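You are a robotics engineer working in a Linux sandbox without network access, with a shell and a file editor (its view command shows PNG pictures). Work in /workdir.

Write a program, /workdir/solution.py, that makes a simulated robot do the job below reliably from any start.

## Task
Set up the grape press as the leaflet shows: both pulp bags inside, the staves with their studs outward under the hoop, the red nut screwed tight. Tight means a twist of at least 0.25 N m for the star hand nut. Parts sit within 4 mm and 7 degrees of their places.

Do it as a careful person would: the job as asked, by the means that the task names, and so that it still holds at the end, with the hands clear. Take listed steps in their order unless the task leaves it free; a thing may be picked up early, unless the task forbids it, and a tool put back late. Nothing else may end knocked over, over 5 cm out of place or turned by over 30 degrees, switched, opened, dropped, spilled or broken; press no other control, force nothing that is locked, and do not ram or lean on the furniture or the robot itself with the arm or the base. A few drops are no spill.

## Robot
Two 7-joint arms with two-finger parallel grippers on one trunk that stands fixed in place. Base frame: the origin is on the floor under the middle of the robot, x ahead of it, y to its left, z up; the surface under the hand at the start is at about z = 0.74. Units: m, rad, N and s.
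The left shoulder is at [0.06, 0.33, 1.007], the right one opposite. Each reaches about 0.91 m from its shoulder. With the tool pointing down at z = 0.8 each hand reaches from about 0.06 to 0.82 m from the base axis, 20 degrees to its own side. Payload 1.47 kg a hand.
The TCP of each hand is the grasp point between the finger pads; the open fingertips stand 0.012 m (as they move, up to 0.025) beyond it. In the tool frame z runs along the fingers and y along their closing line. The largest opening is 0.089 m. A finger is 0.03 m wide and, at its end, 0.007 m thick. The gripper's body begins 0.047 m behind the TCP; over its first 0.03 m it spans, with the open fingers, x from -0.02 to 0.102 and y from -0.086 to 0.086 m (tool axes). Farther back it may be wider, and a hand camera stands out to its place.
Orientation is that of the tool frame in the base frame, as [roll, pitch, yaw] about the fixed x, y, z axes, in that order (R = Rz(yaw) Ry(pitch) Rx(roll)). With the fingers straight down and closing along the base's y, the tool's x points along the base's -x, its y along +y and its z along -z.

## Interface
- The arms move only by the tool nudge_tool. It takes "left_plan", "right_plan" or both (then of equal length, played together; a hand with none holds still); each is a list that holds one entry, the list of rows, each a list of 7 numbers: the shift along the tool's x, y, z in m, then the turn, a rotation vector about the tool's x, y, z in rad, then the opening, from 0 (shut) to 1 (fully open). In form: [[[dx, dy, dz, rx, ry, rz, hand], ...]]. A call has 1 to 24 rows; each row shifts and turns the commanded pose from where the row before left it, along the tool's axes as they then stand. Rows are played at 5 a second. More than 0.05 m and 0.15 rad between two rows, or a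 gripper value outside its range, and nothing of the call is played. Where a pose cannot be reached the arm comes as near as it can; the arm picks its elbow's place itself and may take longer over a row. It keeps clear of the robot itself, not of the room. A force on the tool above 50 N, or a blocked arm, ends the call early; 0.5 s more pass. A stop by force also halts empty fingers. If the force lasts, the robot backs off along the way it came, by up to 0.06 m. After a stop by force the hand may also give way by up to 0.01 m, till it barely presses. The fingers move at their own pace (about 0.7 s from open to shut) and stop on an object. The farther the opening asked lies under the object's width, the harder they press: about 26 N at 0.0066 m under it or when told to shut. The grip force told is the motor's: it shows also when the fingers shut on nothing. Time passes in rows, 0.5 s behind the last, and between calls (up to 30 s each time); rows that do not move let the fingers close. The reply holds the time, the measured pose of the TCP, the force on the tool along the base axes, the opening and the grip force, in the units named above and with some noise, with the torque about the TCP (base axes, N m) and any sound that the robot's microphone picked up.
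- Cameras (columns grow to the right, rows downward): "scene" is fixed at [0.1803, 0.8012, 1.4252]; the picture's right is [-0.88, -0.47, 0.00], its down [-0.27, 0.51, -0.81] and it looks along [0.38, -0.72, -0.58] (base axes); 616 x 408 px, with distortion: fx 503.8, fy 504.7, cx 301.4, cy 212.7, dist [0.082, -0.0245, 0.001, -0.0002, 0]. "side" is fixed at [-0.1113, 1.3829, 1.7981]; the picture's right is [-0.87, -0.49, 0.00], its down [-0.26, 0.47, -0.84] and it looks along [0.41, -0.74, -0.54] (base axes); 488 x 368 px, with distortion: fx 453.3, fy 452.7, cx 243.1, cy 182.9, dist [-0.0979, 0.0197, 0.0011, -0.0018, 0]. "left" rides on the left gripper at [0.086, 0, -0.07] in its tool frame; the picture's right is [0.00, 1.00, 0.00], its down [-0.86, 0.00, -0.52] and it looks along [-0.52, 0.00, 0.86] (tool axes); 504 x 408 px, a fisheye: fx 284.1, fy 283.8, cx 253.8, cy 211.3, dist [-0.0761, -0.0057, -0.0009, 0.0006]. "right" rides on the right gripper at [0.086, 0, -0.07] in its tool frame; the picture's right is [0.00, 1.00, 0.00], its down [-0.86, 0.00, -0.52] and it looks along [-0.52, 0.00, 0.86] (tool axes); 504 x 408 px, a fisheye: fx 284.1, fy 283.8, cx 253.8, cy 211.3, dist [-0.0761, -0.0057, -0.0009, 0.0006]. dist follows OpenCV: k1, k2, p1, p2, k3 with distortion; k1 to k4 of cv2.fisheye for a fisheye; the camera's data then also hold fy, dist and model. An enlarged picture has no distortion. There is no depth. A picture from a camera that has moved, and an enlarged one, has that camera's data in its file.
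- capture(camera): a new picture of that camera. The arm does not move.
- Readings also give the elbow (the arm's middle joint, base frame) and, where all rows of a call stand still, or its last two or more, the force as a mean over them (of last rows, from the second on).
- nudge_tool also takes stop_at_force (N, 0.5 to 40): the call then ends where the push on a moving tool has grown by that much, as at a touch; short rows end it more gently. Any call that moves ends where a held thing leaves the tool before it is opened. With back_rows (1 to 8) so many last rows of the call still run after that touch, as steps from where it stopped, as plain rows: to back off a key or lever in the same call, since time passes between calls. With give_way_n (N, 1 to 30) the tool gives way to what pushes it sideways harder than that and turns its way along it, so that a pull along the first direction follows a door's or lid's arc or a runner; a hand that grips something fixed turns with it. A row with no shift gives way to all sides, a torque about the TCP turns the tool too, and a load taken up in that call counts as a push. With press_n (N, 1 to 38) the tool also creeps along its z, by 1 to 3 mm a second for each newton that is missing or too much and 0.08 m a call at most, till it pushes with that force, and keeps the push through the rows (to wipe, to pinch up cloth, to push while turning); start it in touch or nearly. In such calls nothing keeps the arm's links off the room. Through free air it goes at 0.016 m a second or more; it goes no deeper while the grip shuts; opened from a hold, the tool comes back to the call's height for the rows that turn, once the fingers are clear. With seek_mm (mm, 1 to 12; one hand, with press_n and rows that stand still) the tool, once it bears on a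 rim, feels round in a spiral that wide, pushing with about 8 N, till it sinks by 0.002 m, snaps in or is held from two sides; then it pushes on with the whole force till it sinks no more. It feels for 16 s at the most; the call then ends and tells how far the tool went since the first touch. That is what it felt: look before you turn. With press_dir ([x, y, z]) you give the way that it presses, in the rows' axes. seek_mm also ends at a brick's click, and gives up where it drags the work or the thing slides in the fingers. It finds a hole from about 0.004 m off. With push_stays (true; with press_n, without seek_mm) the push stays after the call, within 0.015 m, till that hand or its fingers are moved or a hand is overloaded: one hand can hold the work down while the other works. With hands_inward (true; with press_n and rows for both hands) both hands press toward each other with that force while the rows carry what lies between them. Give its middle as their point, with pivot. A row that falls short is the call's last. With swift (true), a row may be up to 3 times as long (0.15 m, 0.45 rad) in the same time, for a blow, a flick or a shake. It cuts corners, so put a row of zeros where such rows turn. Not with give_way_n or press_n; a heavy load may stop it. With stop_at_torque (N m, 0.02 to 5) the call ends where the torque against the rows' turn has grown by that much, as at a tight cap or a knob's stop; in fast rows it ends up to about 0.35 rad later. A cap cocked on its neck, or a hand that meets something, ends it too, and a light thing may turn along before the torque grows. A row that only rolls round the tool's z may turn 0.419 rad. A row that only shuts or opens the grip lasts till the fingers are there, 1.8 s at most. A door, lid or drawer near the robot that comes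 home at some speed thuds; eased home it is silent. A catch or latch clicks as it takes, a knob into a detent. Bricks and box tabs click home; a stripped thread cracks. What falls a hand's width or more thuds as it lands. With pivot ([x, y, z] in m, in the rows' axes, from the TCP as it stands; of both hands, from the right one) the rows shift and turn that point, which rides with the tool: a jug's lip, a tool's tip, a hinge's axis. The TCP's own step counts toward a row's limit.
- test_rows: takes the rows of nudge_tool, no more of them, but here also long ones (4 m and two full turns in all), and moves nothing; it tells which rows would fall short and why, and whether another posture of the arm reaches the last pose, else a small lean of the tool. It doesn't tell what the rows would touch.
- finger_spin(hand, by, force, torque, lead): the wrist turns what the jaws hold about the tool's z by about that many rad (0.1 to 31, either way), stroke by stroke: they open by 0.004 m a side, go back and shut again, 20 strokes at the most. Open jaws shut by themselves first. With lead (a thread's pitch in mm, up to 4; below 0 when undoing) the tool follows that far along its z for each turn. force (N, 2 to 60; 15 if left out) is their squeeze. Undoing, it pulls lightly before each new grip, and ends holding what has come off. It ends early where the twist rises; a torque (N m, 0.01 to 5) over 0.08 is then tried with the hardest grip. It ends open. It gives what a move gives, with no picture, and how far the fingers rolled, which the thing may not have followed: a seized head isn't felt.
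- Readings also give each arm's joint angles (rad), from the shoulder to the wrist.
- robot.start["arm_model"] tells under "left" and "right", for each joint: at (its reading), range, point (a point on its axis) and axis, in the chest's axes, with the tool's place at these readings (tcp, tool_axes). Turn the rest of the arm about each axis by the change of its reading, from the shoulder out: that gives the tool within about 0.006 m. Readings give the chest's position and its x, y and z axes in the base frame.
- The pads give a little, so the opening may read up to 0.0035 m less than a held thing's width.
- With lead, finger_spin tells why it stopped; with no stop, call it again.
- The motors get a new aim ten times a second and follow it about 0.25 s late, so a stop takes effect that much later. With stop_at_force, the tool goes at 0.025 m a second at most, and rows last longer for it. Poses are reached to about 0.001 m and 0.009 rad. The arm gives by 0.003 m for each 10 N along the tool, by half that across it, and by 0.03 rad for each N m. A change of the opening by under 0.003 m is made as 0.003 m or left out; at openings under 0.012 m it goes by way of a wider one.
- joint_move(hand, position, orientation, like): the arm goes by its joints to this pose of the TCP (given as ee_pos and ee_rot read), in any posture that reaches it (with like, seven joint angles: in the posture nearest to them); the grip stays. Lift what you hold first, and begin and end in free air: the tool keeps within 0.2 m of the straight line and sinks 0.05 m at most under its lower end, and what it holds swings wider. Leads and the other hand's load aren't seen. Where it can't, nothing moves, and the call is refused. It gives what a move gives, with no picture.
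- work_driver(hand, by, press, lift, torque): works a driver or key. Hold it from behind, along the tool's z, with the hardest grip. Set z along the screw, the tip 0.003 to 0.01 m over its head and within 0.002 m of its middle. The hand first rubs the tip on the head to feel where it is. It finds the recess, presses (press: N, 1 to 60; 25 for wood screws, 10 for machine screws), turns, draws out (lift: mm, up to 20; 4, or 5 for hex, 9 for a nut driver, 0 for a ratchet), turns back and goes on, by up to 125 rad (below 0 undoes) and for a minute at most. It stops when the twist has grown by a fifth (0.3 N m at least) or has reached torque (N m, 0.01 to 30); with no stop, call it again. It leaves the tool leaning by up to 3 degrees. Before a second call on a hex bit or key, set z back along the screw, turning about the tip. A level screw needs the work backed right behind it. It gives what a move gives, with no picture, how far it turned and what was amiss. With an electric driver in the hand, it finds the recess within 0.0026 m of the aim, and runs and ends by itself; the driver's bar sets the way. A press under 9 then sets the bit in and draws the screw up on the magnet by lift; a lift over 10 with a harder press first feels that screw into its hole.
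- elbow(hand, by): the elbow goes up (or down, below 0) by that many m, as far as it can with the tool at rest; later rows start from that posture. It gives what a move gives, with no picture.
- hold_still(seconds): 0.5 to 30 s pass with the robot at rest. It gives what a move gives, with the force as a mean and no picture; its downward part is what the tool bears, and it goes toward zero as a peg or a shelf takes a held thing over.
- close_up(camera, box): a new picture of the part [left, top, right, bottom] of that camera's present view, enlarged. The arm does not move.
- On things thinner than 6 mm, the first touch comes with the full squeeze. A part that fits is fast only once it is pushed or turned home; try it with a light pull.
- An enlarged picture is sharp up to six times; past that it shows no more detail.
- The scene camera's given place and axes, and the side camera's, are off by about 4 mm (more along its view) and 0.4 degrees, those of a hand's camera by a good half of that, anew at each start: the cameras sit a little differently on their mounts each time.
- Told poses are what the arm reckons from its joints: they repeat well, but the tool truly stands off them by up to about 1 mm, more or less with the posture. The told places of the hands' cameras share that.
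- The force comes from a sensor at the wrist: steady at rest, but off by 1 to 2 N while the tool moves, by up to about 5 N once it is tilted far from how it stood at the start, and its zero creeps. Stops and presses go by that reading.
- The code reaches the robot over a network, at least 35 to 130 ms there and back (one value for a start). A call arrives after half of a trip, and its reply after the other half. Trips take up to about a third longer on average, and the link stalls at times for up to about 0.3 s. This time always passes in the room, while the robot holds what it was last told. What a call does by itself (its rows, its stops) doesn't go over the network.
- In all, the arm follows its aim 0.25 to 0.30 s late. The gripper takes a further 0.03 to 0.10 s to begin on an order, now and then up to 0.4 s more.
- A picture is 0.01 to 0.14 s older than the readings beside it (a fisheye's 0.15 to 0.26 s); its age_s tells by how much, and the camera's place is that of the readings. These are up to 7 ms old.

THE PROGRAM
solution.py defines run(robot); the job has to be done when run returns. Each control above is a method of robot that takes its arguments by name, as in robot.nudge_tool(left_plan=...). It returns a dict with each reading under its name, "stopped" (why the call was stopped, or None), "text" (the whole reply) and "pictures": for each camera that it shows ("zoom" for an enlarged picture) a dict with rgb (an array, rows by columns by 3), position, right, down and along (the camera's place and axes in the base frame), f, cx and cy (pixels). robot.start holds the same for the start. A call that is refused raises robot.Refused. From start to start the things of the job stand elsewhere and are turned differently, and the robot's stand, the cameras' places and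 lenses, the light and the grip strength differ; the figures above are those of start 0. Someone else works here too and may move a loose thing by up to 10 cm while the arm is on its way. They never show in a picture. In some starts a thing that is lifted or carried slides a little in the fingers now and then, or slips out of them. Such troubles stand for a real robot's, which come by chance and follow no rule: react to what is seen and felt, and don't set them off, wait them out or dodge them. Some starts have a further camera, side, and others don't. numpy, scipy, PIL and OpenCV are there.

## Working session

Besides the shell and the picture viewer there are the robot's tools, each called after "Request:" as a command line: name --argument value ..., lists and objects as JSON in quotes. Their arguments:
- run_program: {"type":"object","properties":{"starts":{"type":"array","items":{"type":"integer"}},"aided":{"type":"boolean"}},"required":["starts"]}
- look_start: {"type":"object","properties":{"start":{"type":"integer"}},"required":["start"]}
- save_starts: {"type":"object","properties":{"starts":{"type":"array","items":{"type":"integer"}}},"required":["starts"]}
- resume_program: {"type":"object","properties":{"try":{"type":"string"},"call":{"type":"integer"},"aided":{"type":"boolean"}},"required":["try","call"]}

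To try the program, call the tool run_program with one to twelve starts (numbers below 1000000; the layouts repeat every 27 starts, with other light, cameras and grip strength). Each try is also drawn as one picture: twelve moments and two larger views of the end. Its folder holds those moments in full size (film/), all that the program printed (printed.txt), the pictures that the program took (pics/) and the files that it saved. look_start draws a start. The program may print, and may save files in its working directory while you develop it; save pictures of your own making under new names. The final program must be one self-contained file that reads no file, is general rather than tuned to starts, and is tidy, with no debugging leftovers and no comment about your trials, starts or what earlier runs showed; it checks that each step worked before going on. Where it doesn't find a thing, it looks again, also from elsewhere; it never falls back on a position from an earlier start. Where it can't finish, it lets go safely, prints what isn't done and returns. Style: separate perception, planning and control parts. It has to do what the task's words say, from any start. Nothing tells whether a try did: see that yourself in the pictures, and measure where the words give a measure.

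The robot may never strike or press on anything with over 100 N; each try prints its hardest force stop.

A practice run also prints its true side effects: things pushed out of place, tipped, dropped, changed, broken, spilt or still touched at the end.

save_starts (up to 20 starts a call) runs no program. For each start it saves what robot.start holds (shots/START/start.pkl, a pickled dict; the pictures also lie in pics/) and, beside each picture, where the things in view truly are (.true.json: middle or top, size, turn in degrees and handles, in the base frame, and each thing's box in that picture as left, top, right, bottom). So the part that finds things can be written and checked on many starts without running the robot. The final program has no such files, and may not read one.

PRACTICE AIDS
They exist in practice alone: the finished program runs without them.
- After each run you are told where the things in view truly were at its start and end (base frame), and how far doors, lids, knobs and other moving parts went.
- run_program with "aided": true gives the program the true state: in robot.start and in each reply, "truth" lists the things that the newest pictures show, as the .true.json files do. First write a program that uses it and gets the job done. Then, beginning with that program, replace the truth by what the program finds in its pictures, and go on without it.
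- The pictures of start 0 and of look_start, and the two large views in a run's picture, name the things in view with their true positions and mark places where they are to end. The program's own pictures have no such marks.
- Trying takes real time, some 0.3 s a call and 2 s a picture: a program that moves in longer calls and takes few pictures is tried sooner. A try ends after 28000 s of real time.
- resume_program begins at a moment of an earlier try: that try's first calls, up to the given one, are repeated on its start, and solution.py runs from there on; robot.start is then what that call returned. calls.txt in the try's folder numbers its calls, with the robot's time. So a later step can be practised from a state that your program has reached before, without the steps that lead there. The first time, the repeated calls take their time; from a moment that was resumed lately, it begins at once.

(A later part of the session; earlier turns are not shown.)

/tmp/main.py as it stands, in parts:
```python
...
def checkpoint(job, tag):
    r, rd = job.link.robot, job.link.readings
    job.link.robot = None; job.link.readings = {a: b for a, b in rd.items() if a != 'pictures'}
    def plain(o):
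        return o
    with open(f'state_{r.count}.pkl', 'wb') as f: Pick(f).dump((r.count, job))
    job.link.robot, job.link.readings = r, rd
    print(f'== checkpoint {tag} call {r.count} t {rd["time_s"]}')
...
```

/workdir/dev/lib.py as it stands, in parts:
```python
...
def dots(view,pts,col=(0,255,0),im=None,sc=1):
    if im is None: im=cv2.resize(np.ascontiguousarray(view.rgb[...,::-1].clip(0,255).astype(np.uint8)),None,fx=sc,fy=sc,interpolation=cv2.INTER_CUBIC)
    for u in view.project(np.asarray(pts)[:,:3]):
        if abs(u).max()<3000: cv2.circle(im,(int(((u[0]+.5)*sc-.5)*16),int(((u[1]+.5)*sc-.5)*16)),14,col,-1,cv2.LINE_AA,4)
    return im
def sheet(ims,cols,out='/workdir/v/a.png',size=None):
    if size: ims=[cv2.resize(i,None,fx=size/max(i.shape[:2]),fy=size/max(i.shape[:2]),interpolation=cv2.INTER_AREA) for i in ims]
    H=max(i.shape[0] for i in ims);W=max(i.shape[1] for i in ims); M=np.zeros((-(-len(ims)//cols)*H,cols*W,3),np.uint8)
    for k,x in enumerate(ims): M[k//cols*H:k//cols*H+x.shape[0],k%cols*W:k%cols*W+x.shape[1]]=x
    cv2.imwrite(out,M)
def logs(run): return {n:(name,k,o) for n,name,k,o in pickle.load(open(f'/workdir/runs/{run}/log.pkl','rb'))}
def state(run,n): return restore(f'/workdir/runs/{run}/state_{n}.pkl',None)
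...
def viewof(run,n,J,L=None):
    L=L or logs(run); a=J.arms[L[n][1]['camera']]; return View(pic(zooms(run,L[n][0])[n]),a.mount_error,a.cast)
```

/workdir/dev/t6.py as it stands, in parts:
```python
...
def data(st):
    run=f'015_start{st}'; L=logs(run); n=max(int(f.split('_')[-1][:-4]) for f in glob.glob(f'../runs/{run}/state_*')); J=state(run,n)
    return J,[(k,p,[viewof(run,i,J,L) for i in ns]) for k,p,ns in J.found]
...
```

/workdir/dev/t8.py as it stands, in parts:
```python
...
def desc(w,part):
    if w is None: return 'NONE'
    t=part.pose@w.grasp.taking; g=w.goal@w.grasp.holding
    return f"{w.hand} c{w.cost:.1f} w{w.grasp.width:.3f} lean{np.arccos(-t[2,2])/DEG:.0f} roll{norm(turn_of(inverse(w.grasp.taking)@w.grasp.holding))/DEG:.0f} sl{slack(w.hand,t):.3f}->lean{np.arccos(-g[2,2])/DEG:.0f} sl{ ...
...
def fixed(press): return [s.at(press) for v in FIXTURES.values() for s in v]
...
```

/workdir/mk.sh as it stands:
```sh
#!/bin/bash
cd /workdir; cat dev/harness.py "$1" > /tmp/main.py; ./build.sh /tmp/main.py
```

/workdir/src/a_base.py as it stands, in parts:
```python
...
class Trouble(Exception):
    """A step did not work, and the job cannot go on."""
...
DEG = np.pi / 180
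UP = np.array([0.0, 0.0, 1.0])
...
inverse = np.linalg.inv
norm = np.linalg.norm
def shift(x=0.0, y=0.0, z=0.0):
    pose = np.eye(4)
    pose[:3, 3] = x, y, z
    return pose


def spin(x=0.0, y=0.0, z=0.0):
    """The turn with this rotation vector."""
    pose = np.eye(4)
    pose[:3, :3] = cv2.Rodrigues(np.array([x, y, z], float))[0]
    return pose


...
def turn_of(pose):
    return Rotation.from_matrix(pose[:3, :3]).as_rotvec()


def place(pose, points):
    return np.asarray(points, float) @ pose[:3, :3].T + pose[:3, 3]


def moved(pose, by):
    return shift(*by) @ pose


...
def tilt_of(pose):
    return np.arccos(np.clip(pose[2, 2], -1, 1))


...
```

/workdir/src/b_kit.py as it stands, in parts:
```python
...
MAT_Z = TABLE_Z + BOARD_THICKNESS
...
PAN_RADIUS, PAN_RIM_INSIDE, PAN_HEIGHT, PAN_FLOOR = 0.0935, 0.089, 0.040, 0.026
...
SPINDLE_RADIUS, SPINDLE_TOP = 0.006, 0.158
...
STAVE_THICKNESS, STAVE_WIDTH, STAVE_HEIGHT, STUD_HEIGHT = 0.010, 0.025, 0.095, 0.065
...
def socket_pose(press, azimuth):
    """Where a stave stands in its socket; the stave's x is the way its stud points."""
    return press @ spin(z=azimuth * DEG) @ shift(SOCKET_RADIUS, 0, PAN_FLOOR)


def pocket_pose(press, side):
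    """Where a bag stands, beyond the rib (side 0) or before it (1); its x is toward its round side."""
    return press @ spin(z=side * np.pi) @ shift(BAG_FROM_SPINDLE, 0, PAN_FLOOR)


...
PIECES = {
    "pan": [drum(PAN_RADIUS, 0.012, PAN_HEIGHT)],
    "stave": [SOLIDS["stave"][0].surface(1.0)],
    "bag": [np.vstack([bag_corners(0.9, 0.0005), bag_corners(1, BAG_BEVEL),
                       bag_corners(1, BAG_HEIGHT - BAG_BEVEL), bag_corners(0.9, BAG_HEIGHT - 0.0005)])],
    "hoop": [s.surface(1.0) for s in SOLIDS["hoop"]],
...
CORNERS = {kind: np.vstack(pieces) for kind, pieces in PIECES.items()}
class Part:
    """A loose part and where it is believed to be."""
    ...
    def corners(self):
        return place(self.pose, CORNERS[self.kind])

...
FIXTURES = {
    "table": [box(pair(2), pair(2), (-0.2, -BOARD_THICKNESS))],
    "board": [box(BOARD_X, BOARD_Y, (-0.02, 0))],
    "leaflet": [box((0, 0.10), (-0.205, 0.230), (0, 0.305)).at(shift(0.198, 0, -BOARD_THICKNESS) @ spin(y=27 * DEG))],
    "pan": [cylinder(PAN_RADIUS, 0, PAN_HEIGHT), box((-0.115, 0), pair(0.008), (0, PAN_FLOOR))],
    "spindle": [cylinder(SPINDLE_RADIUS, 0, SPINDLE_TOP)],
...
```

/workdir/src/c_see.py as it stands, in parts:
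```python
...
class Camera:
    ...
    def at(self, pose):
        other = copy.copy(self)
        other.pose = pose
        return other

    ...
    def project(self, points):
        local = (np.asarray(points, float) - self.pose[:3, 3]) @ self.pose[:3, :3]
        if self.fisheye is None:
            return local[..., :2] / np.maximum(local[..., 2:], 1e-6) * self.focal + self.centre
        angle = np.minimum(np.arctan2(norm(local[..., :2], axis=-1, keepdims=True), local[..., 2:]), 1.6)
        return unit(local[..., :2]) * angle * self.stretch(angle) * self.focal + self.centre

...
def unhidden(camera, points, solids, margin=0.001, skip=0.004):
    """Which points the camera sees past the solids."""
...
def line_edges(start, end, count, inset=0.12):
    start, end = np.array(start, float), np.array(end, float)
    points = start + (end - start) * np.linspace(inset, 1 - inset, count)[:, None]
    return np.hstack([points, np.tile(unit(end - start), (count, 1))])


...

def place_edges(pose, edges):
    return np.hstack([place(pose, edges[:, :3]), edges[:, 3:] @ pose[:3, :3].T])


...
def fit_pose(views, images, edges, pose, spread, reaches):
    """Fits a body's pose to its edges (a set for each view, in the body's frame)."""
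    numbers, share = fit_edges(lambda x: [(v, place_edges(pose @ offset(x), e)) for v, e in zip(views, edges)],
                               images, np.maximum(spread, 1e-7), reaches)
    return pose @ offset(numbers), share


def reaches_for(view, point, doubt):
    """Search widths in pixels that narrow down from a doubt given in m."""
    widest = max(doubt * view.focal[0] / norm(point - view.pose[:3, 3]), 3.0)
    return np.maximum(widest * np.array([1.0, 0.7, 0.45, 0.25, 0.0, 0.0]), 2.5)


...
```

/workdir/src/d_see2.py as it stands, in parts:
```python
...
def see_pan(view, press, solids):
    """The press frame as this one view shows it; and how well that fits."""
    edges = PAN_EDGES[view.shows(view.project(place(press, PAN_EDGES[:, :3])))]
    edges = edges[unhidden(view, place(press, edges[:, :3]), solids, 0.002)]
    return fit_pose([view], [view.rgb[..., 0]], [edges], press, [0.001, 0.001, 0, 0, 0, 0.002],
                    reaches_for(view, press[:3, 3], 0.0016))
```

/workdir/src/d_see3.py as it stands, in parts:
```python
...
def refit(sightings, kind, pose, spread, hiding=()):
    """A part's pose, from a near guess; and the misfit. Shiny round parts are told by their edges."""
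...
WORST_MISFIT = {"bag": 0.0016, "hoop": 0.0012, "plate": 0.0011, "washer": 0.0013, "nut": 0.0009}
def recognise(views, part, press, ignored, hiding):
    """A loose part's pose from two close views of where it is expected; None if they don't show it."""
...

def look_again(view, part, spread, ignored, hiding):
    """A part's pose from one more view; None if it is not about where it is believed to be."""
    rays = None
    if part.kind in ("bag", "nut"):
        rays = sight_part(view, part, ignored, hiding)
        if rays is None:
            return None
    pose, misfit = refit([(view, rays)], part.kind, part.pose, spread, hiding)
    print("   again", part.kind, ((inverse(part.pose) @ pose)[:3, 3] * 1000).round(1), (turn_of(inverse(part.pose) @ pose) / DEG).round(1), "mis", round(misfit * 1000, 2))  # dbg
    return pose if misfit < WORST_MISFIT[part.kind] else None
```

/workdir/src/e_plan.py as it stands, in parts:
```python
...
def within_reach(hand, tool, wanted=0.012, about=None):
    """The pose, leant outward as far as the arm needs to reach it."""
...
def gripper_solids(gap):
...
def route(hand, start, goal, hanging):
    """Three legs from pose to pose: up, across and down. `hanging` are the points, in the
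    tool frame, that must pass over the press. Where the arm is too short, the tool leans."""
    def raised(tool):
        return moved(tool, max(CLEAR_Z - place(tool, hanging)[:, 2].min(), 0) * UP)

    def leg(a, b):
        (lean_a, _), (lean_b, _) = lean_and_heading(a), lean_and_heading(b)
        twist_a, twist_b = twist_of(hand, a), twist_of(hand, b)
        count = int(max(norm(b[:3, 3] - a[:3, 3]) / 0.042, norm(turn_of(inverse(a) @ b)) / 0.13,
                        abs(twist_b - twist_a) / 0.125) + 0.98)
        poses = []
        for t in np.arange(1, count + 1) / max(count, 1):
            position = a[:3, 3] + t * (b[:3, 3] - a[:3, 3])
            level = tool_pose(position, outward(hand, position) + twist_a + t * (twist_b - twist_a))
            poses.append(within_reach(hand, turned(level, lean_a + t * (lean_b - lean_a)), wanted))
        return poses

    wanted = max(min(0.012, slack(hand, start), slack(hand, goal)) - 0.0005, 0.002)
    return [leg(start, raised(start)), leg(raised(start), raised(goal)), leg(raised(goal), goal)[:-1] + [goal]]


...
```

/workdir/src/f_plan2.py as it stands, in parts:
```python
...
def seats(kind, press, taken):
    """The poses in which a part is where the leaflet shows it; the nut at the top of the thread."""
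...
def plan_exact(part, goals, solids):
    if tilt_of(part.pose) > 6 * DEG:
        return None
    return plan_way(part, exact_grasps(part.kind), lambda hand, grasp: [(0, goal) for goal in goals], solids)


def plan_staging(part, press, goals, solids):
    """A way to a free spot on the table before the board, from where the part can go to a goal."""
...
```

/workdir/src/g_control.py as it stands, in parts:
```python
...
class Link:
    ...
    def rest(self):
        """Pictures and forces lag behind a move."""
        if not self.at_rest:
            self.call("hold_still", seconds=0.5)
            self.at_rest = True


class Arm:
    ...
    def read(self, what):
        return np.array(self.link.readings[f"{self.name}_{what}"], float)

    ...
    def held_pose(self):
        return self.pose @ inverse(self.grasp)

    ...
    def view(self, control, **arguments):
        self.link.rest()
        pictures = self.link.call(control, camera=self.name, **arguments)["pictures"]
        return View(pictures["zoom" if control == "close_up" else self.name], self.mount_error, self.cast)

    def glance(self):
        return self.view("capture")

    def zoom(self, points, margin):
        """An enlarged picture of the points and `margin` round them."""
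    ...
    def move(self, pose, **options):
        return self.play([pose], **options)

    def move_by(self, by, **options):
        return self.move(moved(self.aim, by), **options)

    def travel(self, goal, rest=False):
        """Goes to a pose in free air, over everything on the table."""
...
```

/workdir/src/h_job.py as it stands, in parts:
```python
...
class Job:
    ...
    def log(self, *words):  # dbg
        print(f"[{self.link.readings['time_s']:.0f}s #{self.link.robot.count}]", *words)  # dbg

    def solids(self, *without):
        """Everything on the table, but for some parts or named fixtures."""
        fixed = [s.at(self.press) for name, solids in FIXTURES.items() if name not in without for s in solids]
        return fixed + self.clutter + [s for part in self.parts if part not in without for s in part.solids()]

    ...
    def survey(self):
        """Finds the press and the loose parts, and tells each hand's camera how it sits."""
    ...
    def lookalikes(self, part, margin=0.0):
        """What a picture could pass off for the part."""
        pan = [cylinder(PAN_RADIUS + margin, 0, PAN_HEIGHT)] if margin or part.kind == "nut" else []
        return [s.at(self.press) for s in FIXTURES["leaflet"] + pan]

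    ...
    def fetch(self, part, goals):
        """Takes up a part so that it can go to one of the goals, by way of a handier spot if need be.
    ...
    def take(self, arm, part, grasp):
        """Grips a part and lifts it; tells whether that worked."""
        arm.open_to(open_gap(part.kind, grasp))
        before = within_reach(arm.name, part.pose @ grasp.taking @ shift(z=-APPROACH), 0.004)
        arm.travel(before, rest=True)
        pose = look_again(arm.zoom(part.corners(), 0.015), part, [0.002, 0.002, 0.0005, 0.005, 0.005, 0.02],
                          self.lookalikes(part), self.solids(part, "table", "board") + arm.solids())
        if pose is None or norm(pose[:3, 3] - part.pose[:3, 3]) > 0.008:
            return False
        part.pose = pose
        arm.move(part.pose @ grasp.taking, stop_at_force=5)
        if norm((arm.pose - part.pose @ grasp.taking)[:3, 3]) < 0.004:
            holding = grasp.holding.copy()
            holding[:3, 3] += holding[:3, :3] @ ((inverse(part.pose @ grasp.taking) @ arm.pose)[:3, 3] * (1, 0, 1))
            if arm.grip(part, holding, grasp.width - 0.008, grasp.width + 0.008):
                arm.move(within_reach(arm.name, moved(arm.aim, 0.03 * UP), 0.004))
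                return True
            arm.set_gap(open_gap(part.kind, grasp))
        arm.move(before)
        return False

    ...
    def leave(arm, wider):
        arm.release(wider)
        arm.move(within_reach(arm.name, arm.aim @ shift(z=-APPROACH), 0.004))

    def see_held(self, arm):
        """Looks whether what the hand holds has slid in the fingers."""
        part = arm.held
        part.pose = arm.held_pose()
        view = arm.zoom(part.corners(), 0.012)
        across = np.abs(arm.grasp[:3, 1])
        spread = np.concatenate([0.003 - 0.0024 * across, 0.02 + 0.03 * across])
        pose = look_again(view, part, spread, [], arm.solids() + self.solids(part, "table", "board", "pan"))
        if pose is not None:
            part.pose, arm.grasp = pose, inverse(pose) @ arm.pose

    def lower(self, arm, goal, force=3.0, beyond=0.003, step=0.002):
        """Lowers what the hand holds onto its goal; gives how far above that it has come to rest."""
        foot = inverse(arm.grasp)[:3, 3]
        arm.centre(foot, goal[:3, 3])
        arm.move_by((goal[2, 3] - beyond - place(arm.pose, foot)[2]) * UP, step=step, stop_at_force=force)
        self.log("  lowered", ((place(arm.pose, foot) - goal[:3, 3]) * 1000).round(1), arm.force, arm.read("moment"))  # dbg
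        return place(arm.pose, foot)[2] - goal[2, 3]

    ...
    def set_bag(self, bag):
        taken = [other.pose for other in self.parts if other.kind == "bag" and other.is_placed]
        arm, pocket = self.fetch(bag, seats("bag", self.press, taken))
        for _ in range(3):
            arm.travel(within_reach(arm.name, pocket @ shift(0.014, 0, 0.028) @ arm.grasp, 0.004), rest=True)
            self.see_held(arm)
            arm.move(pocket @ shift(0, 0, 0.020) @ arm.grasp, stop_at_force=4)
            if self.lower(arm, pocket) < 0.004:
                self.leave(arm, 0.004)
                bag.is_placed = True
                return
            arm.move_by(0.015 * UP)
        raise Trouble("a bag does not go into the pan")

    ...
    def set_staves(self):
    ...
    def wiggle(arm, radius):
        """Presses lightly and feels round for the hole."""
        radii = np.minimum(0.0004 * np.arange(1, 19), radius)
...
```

```bash
cd /workdir && ls runs/016_start73/pics | tr '\n' ' '; ls runs/016_start57/pics | tr '\n' ' '; cat dev/mont.py; sed -n 36,58p runs/016_start73/calls.txt | cut -c1-170
```

```text
000_left.json 000_left.png 000_right.json 000_right.png 000_scene.json 000_scene.png 000_side.json 000_side.png 008_left.json 008_left.png 009_right.json 009_right.png 010_left.json 010_left.png 011_right.json 011_right.png 015_zoom.json 015_zoom.png 017_zoom.json 017_zoom.png 020_zoom.json 020_zoom.png 025_zoom.json 025_zoom.png 027_zoom.json 027_zoom.png 033_zoom.json 033_zoom.png 035_left.json 035_left.png 036_zoom.json 036_zoom.png 039_zoom.json 039_zoom.png 041_zoom.json 041_zoom.png 048_zoom.json 048_zoom.png 058_zoom.json 058_zoom.png 066_zoom.json 066_zoom.png 000_left.json 000_left.png 000_right.json 000_right.png 000_scene.json 000_scene.png 000_side.json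 000_side.png 008_left.json 008_left.png 009_right.json 009_right.png 010_left.json 010_left.png 011_right.json 011_right.png 015_zoom.json 015_zoom.png 017_zoom.json 017_zoom.png 020_zoom.json 020_zoom.png 024_zoom.json 024_zoom.png 026_zoom.json 026_zoom.png 031_zoom.json 031_zoom.png 034_left.json 034_left.png 035_zoom.json 035_zoom.png 037_zoom.json 037_zoom.png 040_zoom.json 040_zoom.png 056_right.json 056_right.png 057_zoom.json 057_zoom.png 059_zoom.json 059_zoom.png 066_zoom.json 066_zoom.png 072_zoom.json 072_zoom.png 084_right.json 084_right.png 085_zoom.json 085_zoom.png 087_zoom.json 087_zoom.png 091_left.json 091_left.png 092_zoom.json 092_zoom.png 094_zoom.json 094_zoom.png 096_zoom.json 096_zoom.png 104_zoom.json 104_zoom.png 115_right.json 115_right.png 116_zoom.json 116_zoom.png 118_zoom.json 118_zoom.png import sys,cv2,numpy as np,glob
# usage: mont.py out cols size rot files...
out,cols,size,rot=sys.argv[1],int(sys.argv[2]),int(sys.argv[3]),int(sys.argv[4])
ims=[]
for f in sys.argv[5:]:
    x=cv2.imread(f)
    if rot: x=cv2.rotate(x,cv2.ROTATE_180)
    s=size/max(x.shape[:2]); x=cv2.resize(x,None,fx=s,fy=s,interpolation=cv2.INTER_CUBIC if s>1 else cv2.INTER_AREA)
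    cv2.putText(x,f.split('/')[-1][:-4],(3,14),0,0.5,(0,255,255),1)
    ims.append(x)
H=max(i.shape[0] for i in ims);W=max(i.shape[1] for i in ims)
rows=(len(ims)+cols-1)//cols
M=np.zeros((rows*H,cols*W,3),np.uint8)
for k,x in enumerate(ims): M[k//cols*H:k//cols*H+x.shape[0],k%cols*W:k%cols*W+x.shape[1]]=x
cv2.imwrite(out,M)
36 61.8 s nudge_tool
37 65.7 s nudge_tool
38 65.8 s close_up
39 67.2 s nudge_tool
40 68.0 s nudge_tool
41 68.8 s nudge_tool
42 70.3 s nudge_tool
43 71.3 s nudge_tool
44 73.9 s nudge_tool
45 76.4 s nudge_tool
46 76.5 s close_up
47 77.6 s nudge_tool
48 78.4 s nudge_tool
49 79.2 s nudge_tool
50 80.5 s nudge_tool
51 81.4 s nudge_tool
52 84.3 s nudge_tool
53 84.4 s close_up
54 86.1 s nudge_tool
55 86.9 s nudge_tool
56 87.7 s nudge_tool
57 88.7 s nudge_tool
58 89.6 s nudge_tool
```

View /workdir/runs/016_start73/film.png

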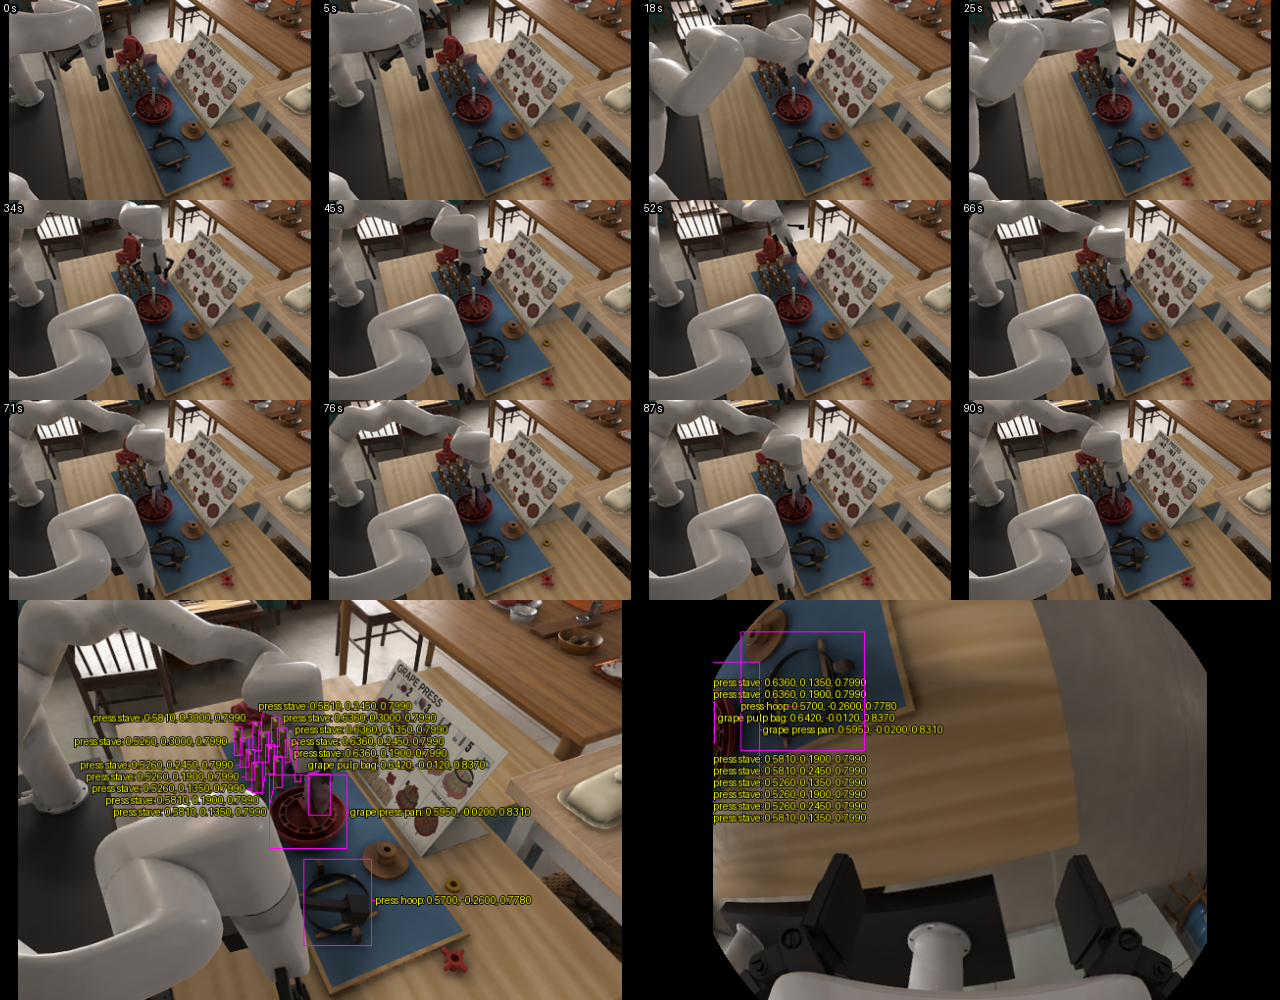

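```bash
cd /workdir && python3 dev/mont.py v/a.png 4 400 0 runs/016_start73/pics/{048,058,066}_zoom.png runs/016_start57/pics/{072,085,087,104}_zoom.png $(ls runs/016_start56/pics/*zoom.png | tail -3 | head -1)
```

```text
(no output)
```

View /workdir/v/a.png

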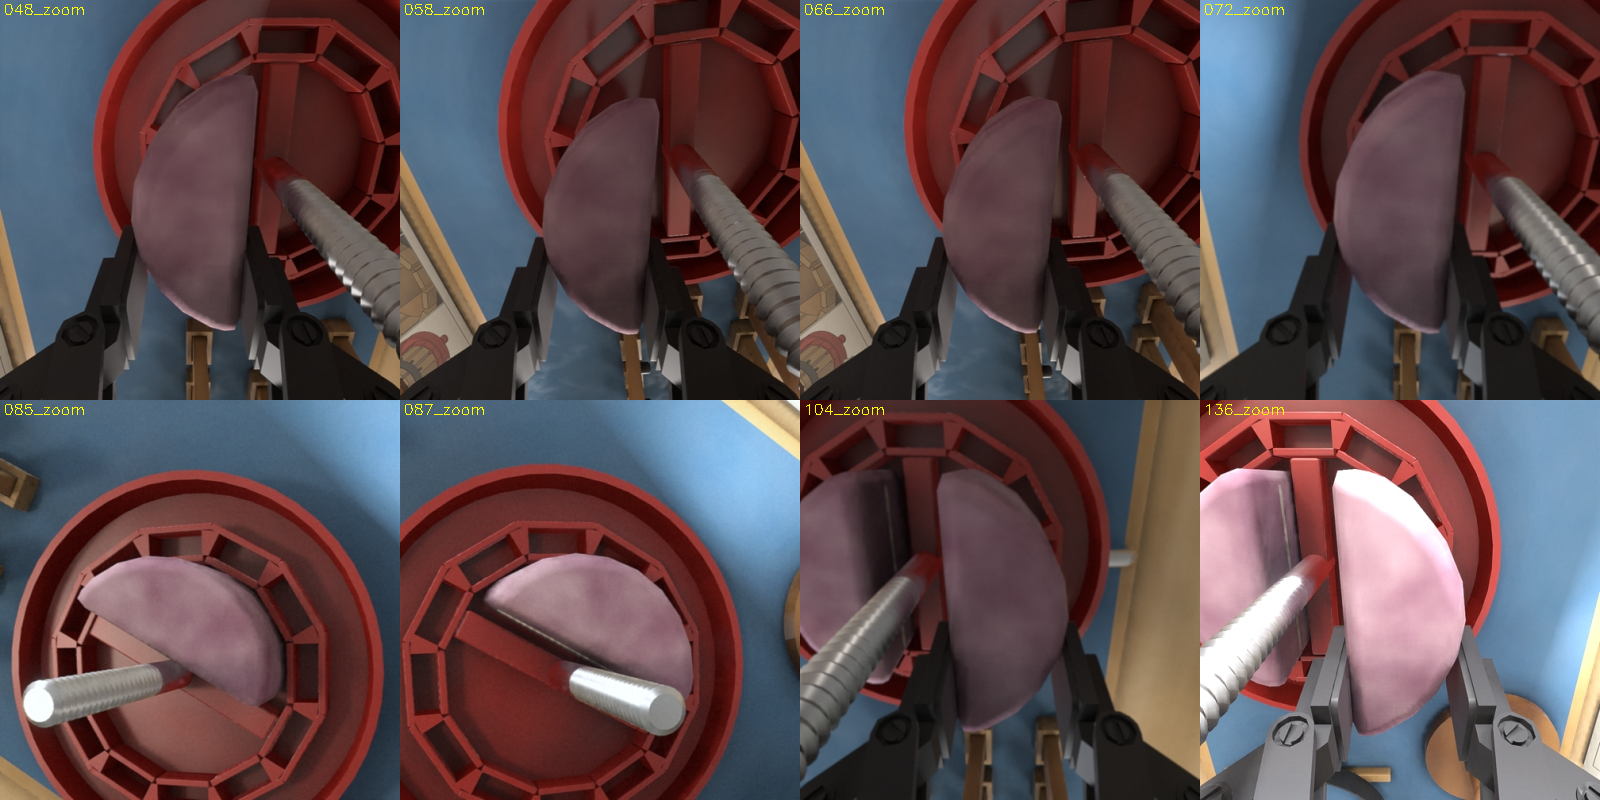

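```bash
cd /workdir && python3 - <<'E'
p='src/c_see.py'; s=open(p).read()
s=s.replace('''def place_edges(pose, edges):''','''def hull_edges(view, pose, pieces, spacing=0.0015):
    """The outline that a body made of convex pieces shows in a view, the body on its higher side."""
    hulls, edges = [], []
    for piece in pieces:
        pixels = view.project(place(pose, piece)).astype(np.float32)
        order = cv2.convexHull(pixels, returnPoints=False)[:, 0]
        hulls.append(pixels[order])
        edges += [line_edges(a, b, int(norm(b - a) / spacing + 0.5), 0.2) for a, b in zip(piece[order], piece[np.roll(order, -1)])]
    edges = np.vstack(edges)
    return edges[[all(cv2.pointPolygonTest(hull, tuple(pixel), True) < 1.0 for hull in hulls)
                  for pixel in view.project(place(pose, edges[:, :3]))]]


def place_edges(pose, edges):''')
open(p,'w').write(s)
p='src/d_see3.py'; s=open(p).read()
a=s.index('def look_again')
s=s[:a]+'''def trace_part(view, kind, pose, spread, hiding, doubt):
    """A bag's or the nut's pose from one view, by the steps in colour along its outline; and the misfit."""
    red, green, blue = np.moveaxis(view.rgb, 2, 0)
    image = np.minimum(red, blue) - 0.5 * green if kind == "bag" else red - 1.3 * green
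    edges = hull_edges(view, pose, PIECES[kind])
    edges = edges[unhidden(view, place(pose, edges[:, :3]), hiding)]
    pose, share = fit_pose([view], [image], [edges], pose, spread, reaches_for(view, pose[:3, 3], doubt))
    return pose, 0.002 * (1 - share)


def look_again(view, part, spread, hiding, doubt=0.006):
    """A part's pose from one more view; None if it is not about where it is believed to be."""
    if part.kind in ("bag", "nut"):
        pose, _ = trace_part(view, part.kind, part.pose, spread, hiding, doubt)
        pose, misfit = trace_part(view, part.kind, pose, np.multiply(spread, 0.3), hiding, doubt / 3)
    else:
        pose, misfit = refit([(view, None)], part.kind, part.pose, spread, hiding)
    print("   again", part.kind, ((inverse(part.pose) @ pose)[:3, 3] * 1000).round(1), (turn_of(inverse(part.pose) @ pose) / DEG).round(1), "mis", round(misfit * 1000, 2))  # dbg
    return pose if misfit < WORST_MISFIT[part.kind] else None
'''
open(p,'w').write(s)
E
cat > dev/t9.py <<'E'
from t6 import *
def toolof(o,h): return shift(*o[h+'_ee_pos'])@spin(*Rotation.from_euler('xyz',o[h+'_ee_rot']).as_rotvec())
if __name__=='__main__':
  ims=[]
  for run,n0,items in (('016_start73',26,[(38,0)]),('016_start57',25,[(55,0),(83,1)]),('016_start56',26,[(68,1),(110,0)])):
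    L=logs(run); J=state(run,n0)
    for n,side in items:
        n=min((k for k in L if L[k][0]=='close_up'),key=lambda k:abs(k-n)); h=L[n][1]['camera']; v=viewof(run,n,J,L)
        o=[L[k][2] for k in L if k<n and h+'_ee_pos' in L[k][2]][-1]; tool=toolof(o,h)
        pose=J.arms[h].bias@pocket_pose(J.press,side)@shift(.014,0,.028); part=Part('bag',pose)
        hid=[s.at(tool) for s in gripper_solids(.039)[:8]]+[s.at(J.press) for s in FIXTURES['spindle']]
        p=look_again(v,part,[.001,.003,.003,.05,.02,.05],hid)
        im=dots(v,place(pose,hull_edges(v,pose,PIECES['bag'])[:,:3]),(0,0,255))
        if p is not None: dots(v,place(p,hull_edges(v,p,PIECES['bag'])[:,:3]),(0,255,0),im)
        ims.append(im)
  sheet(ims,3,size=560)
E
cd dev && python3 t9.py
```

```text
   again bag [ 1.2  0.3 -1.4] [-1.5 -1.2  0.5] mis 0.73
   again bag [3.1 1.1 0.1] [-1.1 -2.5  0.1] mis 0.81
   again bag [0.4 0.2 0.5] [ 1.2 -2.2  1.1] mis 0.69
   again bag [0.9 0.  0.5] [-0.8 -0.8  0.8] mis 0.41
   again bag [ 1.8 -0.2 -0.2] [ 1.3 -1.5  1.6] mis 0.84
```

View /workdir/v/a.png

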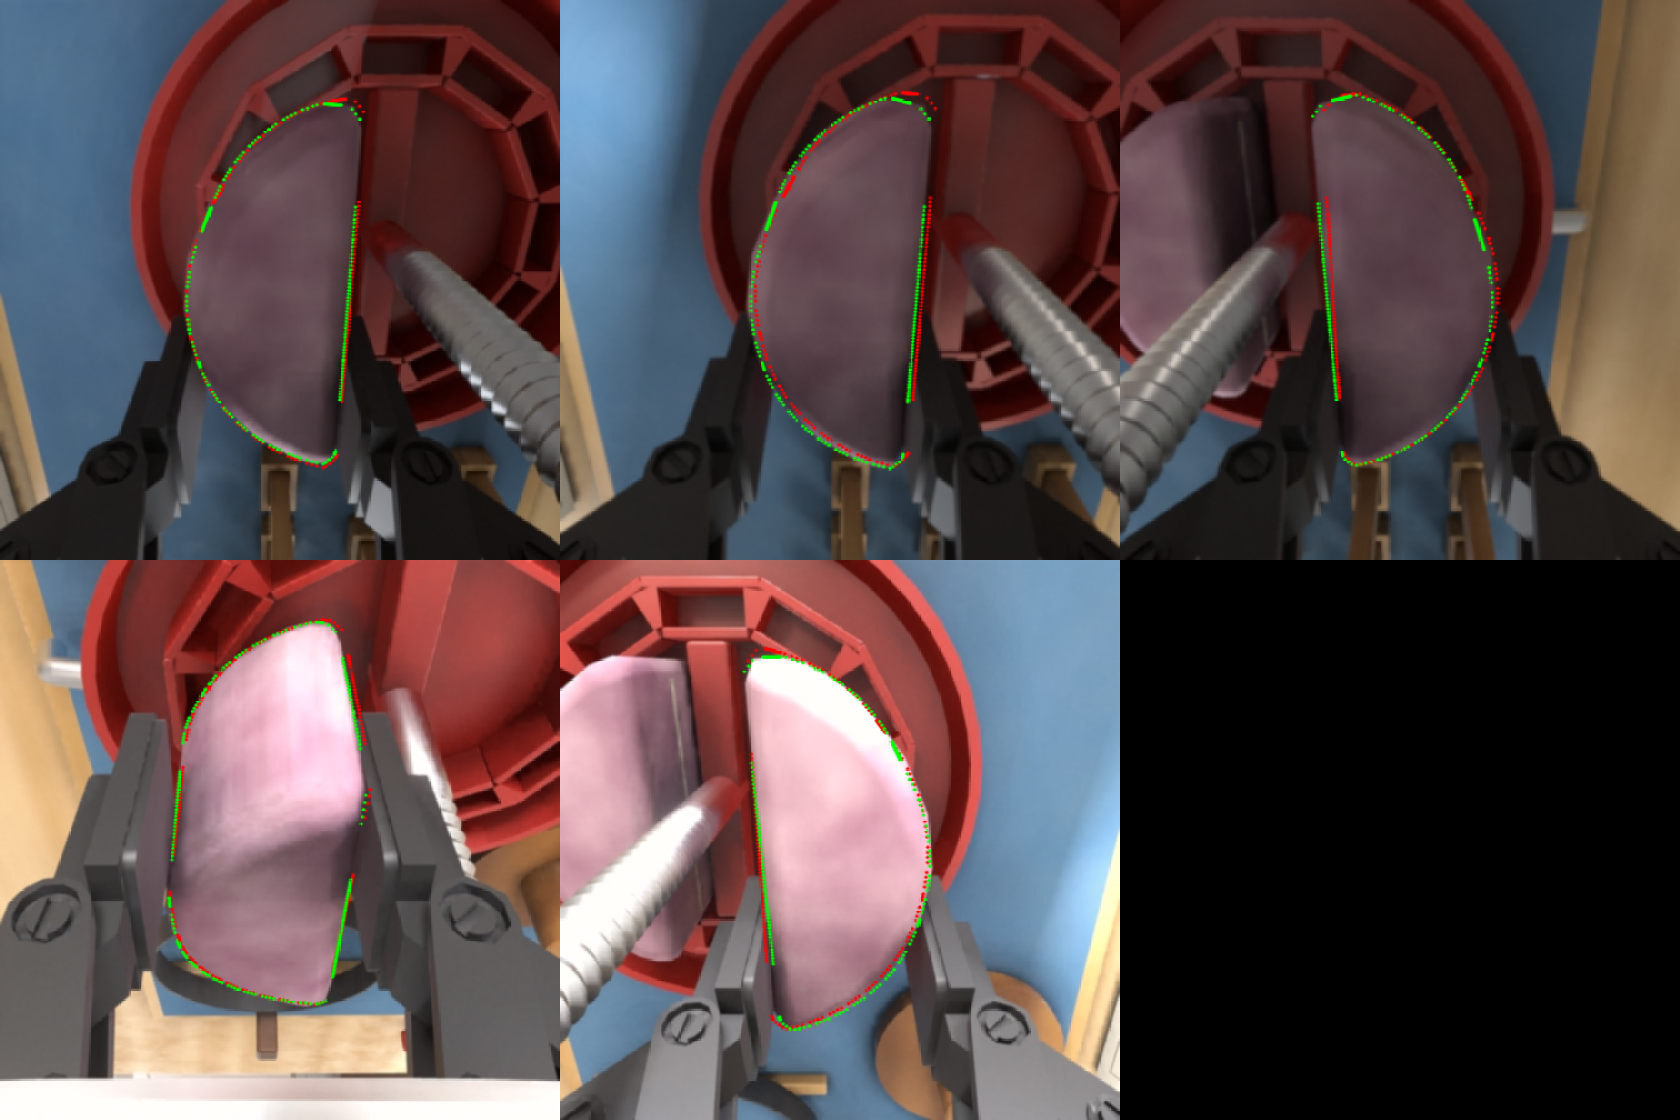

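```bash
cd /workdir && python3 - <<'E'
p='src/e_plan.py'; s=open(p).read()
s=s.replace("    def leg(a, b):","    def leg(a, b, step=0.042):").replace("norm(b[:3, 3] - a[:3, 3]) / 0.042,","norm(b[:3, 3] - a[:3, 3]) / step,")
s=s.replace("leg(raised(goal), goal)[:-1] + [goal]]","leg(raised(goal), goal, 0.018)[:-1] + [goal]]")
open(p,'w').write(s)
p='src/h_job.py'; s=open(p).read()
s=s.replace('''                          self.lookalikes(part), self.solids(part, "table", "board") + arm.solids())''','''                          self.solids(part, "table", "board") + arm.solids())''')
s=s.replace('''        spread = np.concatenate([0.003 - 0.0024 * across, 0.02 + 0.03 * across])
        pose = look_again(view, part, spread, [], arm.solids()''','''        spread = np.concatenate([0.003 - 0.0027 * across, 0.005 + 0.035 * across])
        pose = look_again(view, part, spread, arm.solids()''')
s=s.replace('''                self.leave(arm, 0.004)
                bag.is_placed = True
''','''                self.leave(arm, 0.004)
                bag.is_placed = True
                self.link.rest(); self.log("placed", look_again(arm.zoom(bag.corners(), 0.015), bag, [0.003, 0.003, 0.002, 0.02, 0.02, 0.05], self.solids(bag, "table", "board", "pan") + arm.solids()) is not None)  # dbg
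''')
s+='''
    # ----------------------------------------------------- hoop, plate, washer and nut

    def hover(self, arm, seat, height):
        """Brings what the hand holds over its seat, just above a height over the mat."""
        over = moved(seat, (MAT_Z + height - seat[2, 3]) * UP)
        arm.travel(within_reach(arm.name, moved(over, 0.012 * UP) @ arm.grasp, 0.004), rest=True)
        self.see_held(arm)
        view = arm.glance()  # dbg
        press, share = see_pan(arm.zoom(place(self.press, CORNERS["pan"]), 0.0), arm.bias @ self.press, self.solids("pan", "board", "table") + arm.solids())  # dbg
        self.log("  pan", ((press - arm.bias @ self.press)[:2, 3] * 1000).round(1), round(share, 2))  # dbg
        arm.move(moved(over, 0.003 * UP) @ arm.grasp, step=0.01, rest=True)
        return over

    def slip_on(self, part):
        """Lowers the hoop over the staves, or the plate or the washer over the spindle."""
        arm, seat = self.fetch(part, seats(part.kind, self.press, []))
        checkpoint(self, "fetched " + part.kind)  # dbg
        for _ in range(3):
            self.hover(arm, seat, PAN_FLOOR + STAVE_HEIGHT if part.kind == "hoop" else SPINDLE_TOP)
            above = self.lower(arm, seat)
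            if above > 0.004 and part.kind != "hoop":
                self.wiggle(arm, 0.003)
                above = self.lower(arm, moved(seat, (arm.held_pose() - seat)[:3, 3] * (1, 1, 0)))
            if above < 0.004:
                self.leave(arm, 0.006)
                part.is_placed = True
                return
            arm.zoom(part.corners(), 0.01)  # dbg
            arm.move_by(0.01 * UP)
        raise Trouble(f"the {part.kind} does not go on")
'''
open(p,'w').write(s)
E
cat > dev/m_c.py <<'E'
def main(robot):
    job = Job(robot); job.survey(); checkpoint(job, 'survey')
    P = lambda k: [p for p in job.parts if p.kind == k]
    for bag in P('bag'): job.set_bag(bag)
    checkpoint(job, 'bags')
    job.set_staves(); checkpoint(job, 'staves')
    for k in ('hoop', 'plate', 'washer'):
        job.slip_on(P(k)[0]); checkpoint(job, k)
E
cat > dev/t10.py <<'E'
from t8 import *
import io,contextlib
for st in (54,55,59,62,67,69,70,77):
    J,D=data(st); ign=[s.at(J.press) for s in FIXTURES['leaflet']+FIXTURES['pan'][:1]]; parts=[]
    for k,p,V in D:
        if k=='bag': continue
        part=Part(k,shift(*p[:2],MAT_Z))
        with contextlib.redirect_stdout(io.StringIO()): part.pose=recognise(V,part,J.press,ign,[])
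        parts.append(part)
    ring=[Part('stave',socket_pose(J.press,a)) for a in range(0,360,30)]
    for part in parts:
        if part.pose is None: print(st,part.kind,'unseen'); continue
        S=fixed(J.press)+[s for q in ring+parts if q is not part and q.pose is not None for s in q.solids()]; t=time.time()
        G=seats(part.kind,J.press,[]); w=plan_exact(part,G,S); e='E'
        if w is None: w=plan_staging(part,J.press,G,S); e='S'
        print(st,part.kind,place(inverse(J.press),part.pose[:3,3]).round(3),'tilt',round(tilt_of(part.pose)/DEG),e,desc(w,part),round(time.time()-t,1))
E
./mk.sh dev/m_c.py; cd dev; python3 t10.py
```

```text
54 plate [ 0.137 -0.178  0.   ] tilt 0 E right c0.0 w0.042 lean0 roll0 sl0.028->lean0 sl0.085 tw-15 0.1
54 washer [ 0.069 -0.275  0.002] tilt 0 E right c0.0 w0.034 lean0 roll0 sl0.109->lean0 sl0.078 tw-15 0.1
54 nut [ 0.19  -0.31  -0.003] tilt 32 S right c5.4 w0.056 lean8 roll0 sl0.014->lean40 sl0.371 tw-10 0.7
54 hoop [-0.036 -0.24   0.009] tilt 0 E right c0.0 w0.018 lean0 roll0 sl0.213->lean0 sl0.120 tw-22 0.0
55 plate [ 0.115 -0.16  -0.   ] tilt 0 E right c0.0 w0.042 lean0 roll0 sl0.041->lean0 sl0.075 tw14 0.1
55 washer [ 0.073 -0.401 -0.   ] tilt 43 S right c1.9 w0.034 lean24 roll0 sl0.091->lean20 sl0.301 tw4 0.3
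55 nut [ 0.156 -0.356 -0.001] tilt 0 E right c0.3 w0.041 lean0 roll0 sl0.021->lean0 sl0.059 tw14 0.0
55 hoop [-0.035 -0.24   0.008] tilt 0 E right c0.0 w0.018 lean0 roll0 sl0.211->lean0 sl0.112 tw-24 0.0
59 plate [ 0.114 -0.16  -0.   ] tilt 0 E right c0.2 w0.042 lean8 roll0 sl0.041->lean8 sl0.098 tw-8 0.1
59 washer [ 0.078 -0.255 -0.   ] tilt 0 E right c0.0 w0.034 lean0 roll0 sl0.051->lean0 sl0.056 tw7 0.1
59 nut [ 0.102 -0.428 -0.012] tilt 0 E right c1.6 w0.041 lean0 roll0 sl0.006->lean0 sl0.047 tw-8 0.0
59 hoop [-0.036 -0.239  0.009] tilt 0 E right c0.0 w0.018 lean0 roll0 sl0.159->lean0 sl0.090 tw-16 0.0
62 plate [ 0.117 -0.16   0.001] tilt 0 E right c0.2 w0.042 lean8 roll0 sl0.048->lean8 sl0.130 tw14 0.1
62 washer [ 0.176 -0.246 -0.   ] tilt 0 E right c1.3 w0.034 lean16 roll0 sl0.018->lean16 sl0.159 tw-1 0.0
62 nut [ 0.192 -0.342 -0.002] tilt 32 S right c11.6 w0.041 lean35 roll6 sl0.017->lean40 sl0.375 tw-14 0.8
62 hoop [-0.034 -0.24   0.008] tilt 0 E right c0.0 w0.018 lean0 roll0 sl0.164->lean0 sl0.064 tw-23 0.1
67 plate [ 0.113 -0.16   0.   ] tilt 0 E right c0.2 w0.042 lean8 roll0 sl0.041->lean8 sl0.098 tw-8 0.1
67 washer [ 0.085 -0.367  0.001] tilt 0 E right c0.0 w0.034 lean0 roll0 sl0.035->lean0 sl0.056 tw7 0.1
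67 nut [ 0.199 -0.303 -0.01 ] tilt 7 S right c3.0 w0.041 lean24 roll0 sl0.019->lean30 sl0.307 tw8 0.7
67 hoop [-0.037 -0.24   0.008] tilt 0 E right c0.0 w0.018 lean0 roll0 sl0.159->lean0 sl0.090 tw-16 0.0
69 plate [ 0.114 -0.162  0.   ] tilt 0 E right c0.2 w0.042 lean8 roll0 sl0.046->lean8 sl0.104 tw-9 0.1
69 washer [ 0.143 -0.406 -0.003] tilt 35 S right c2.5 w0.034 lean18 roll0 sl0.031->lean30 sl0.307 tw8 0.2
69 nut [ 0.219 -0.283 -0.012] tilt 0 S right c3.0 w0.041 lean30 roll0 sl0.029->lean30 sl0.313 tw8 0.7
69 hoop [-0.036 -0.241  0.008] tilt 0 E right c0.0 w0.018 lean0 roll0 sl0.165->lean0 sl0.096 tw-16 0.0
70 plate [ 0.114 -0.16   0.001] tilt 0 E right c1.2 w0.042 lean16 roll0 sl0.019->lean16 sl0.031 tw-7 0.1
70 washer [ 0.043 -0.463 -0.013] tilt 0 E right c0.9 w0.034 lean16 roll0 sl0.150->lean16 sl0.026 tw-7 0.1
70 nut [ 0.111 -0.294  0.001] tilt 0 S right c0.4 w0.041 lean10 roll0 sl0.037->lean10 sl0.185 tw2 0.7
70 hoop [-0.037 -0.239  0.009] tilt 0 E left c0.1 w0.018 lean0 roll0 sl0.063->lean0 sl0.104 tw11 0.1
77 plate [ 0.114 -0.159  0.001] tilt 0 E right c0.2 w0.042 lean8 roll0 sl0.034->lean8 sl0.076 tw-13 0.1
77 washer [ 0.158 -0.4   -0.001] tilt 42 S right c3.3 w0.034 lean26 roll6 sl0.034->lean30 sl0.305 tw9 0.3
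77 nut [ 0.054 -0.406 -0.005] tilt 31 S right c1.1 w0.041 lean21 roll0 sl0.050->lean10 sl0.240 tw8 1.1
77 hoop [-0.036 -0.239  0.008] tilt 0 E right c0.0 w0.018 lean0 roll0 sl0.166->lean0 sl0.075 tw-21 0.0
```

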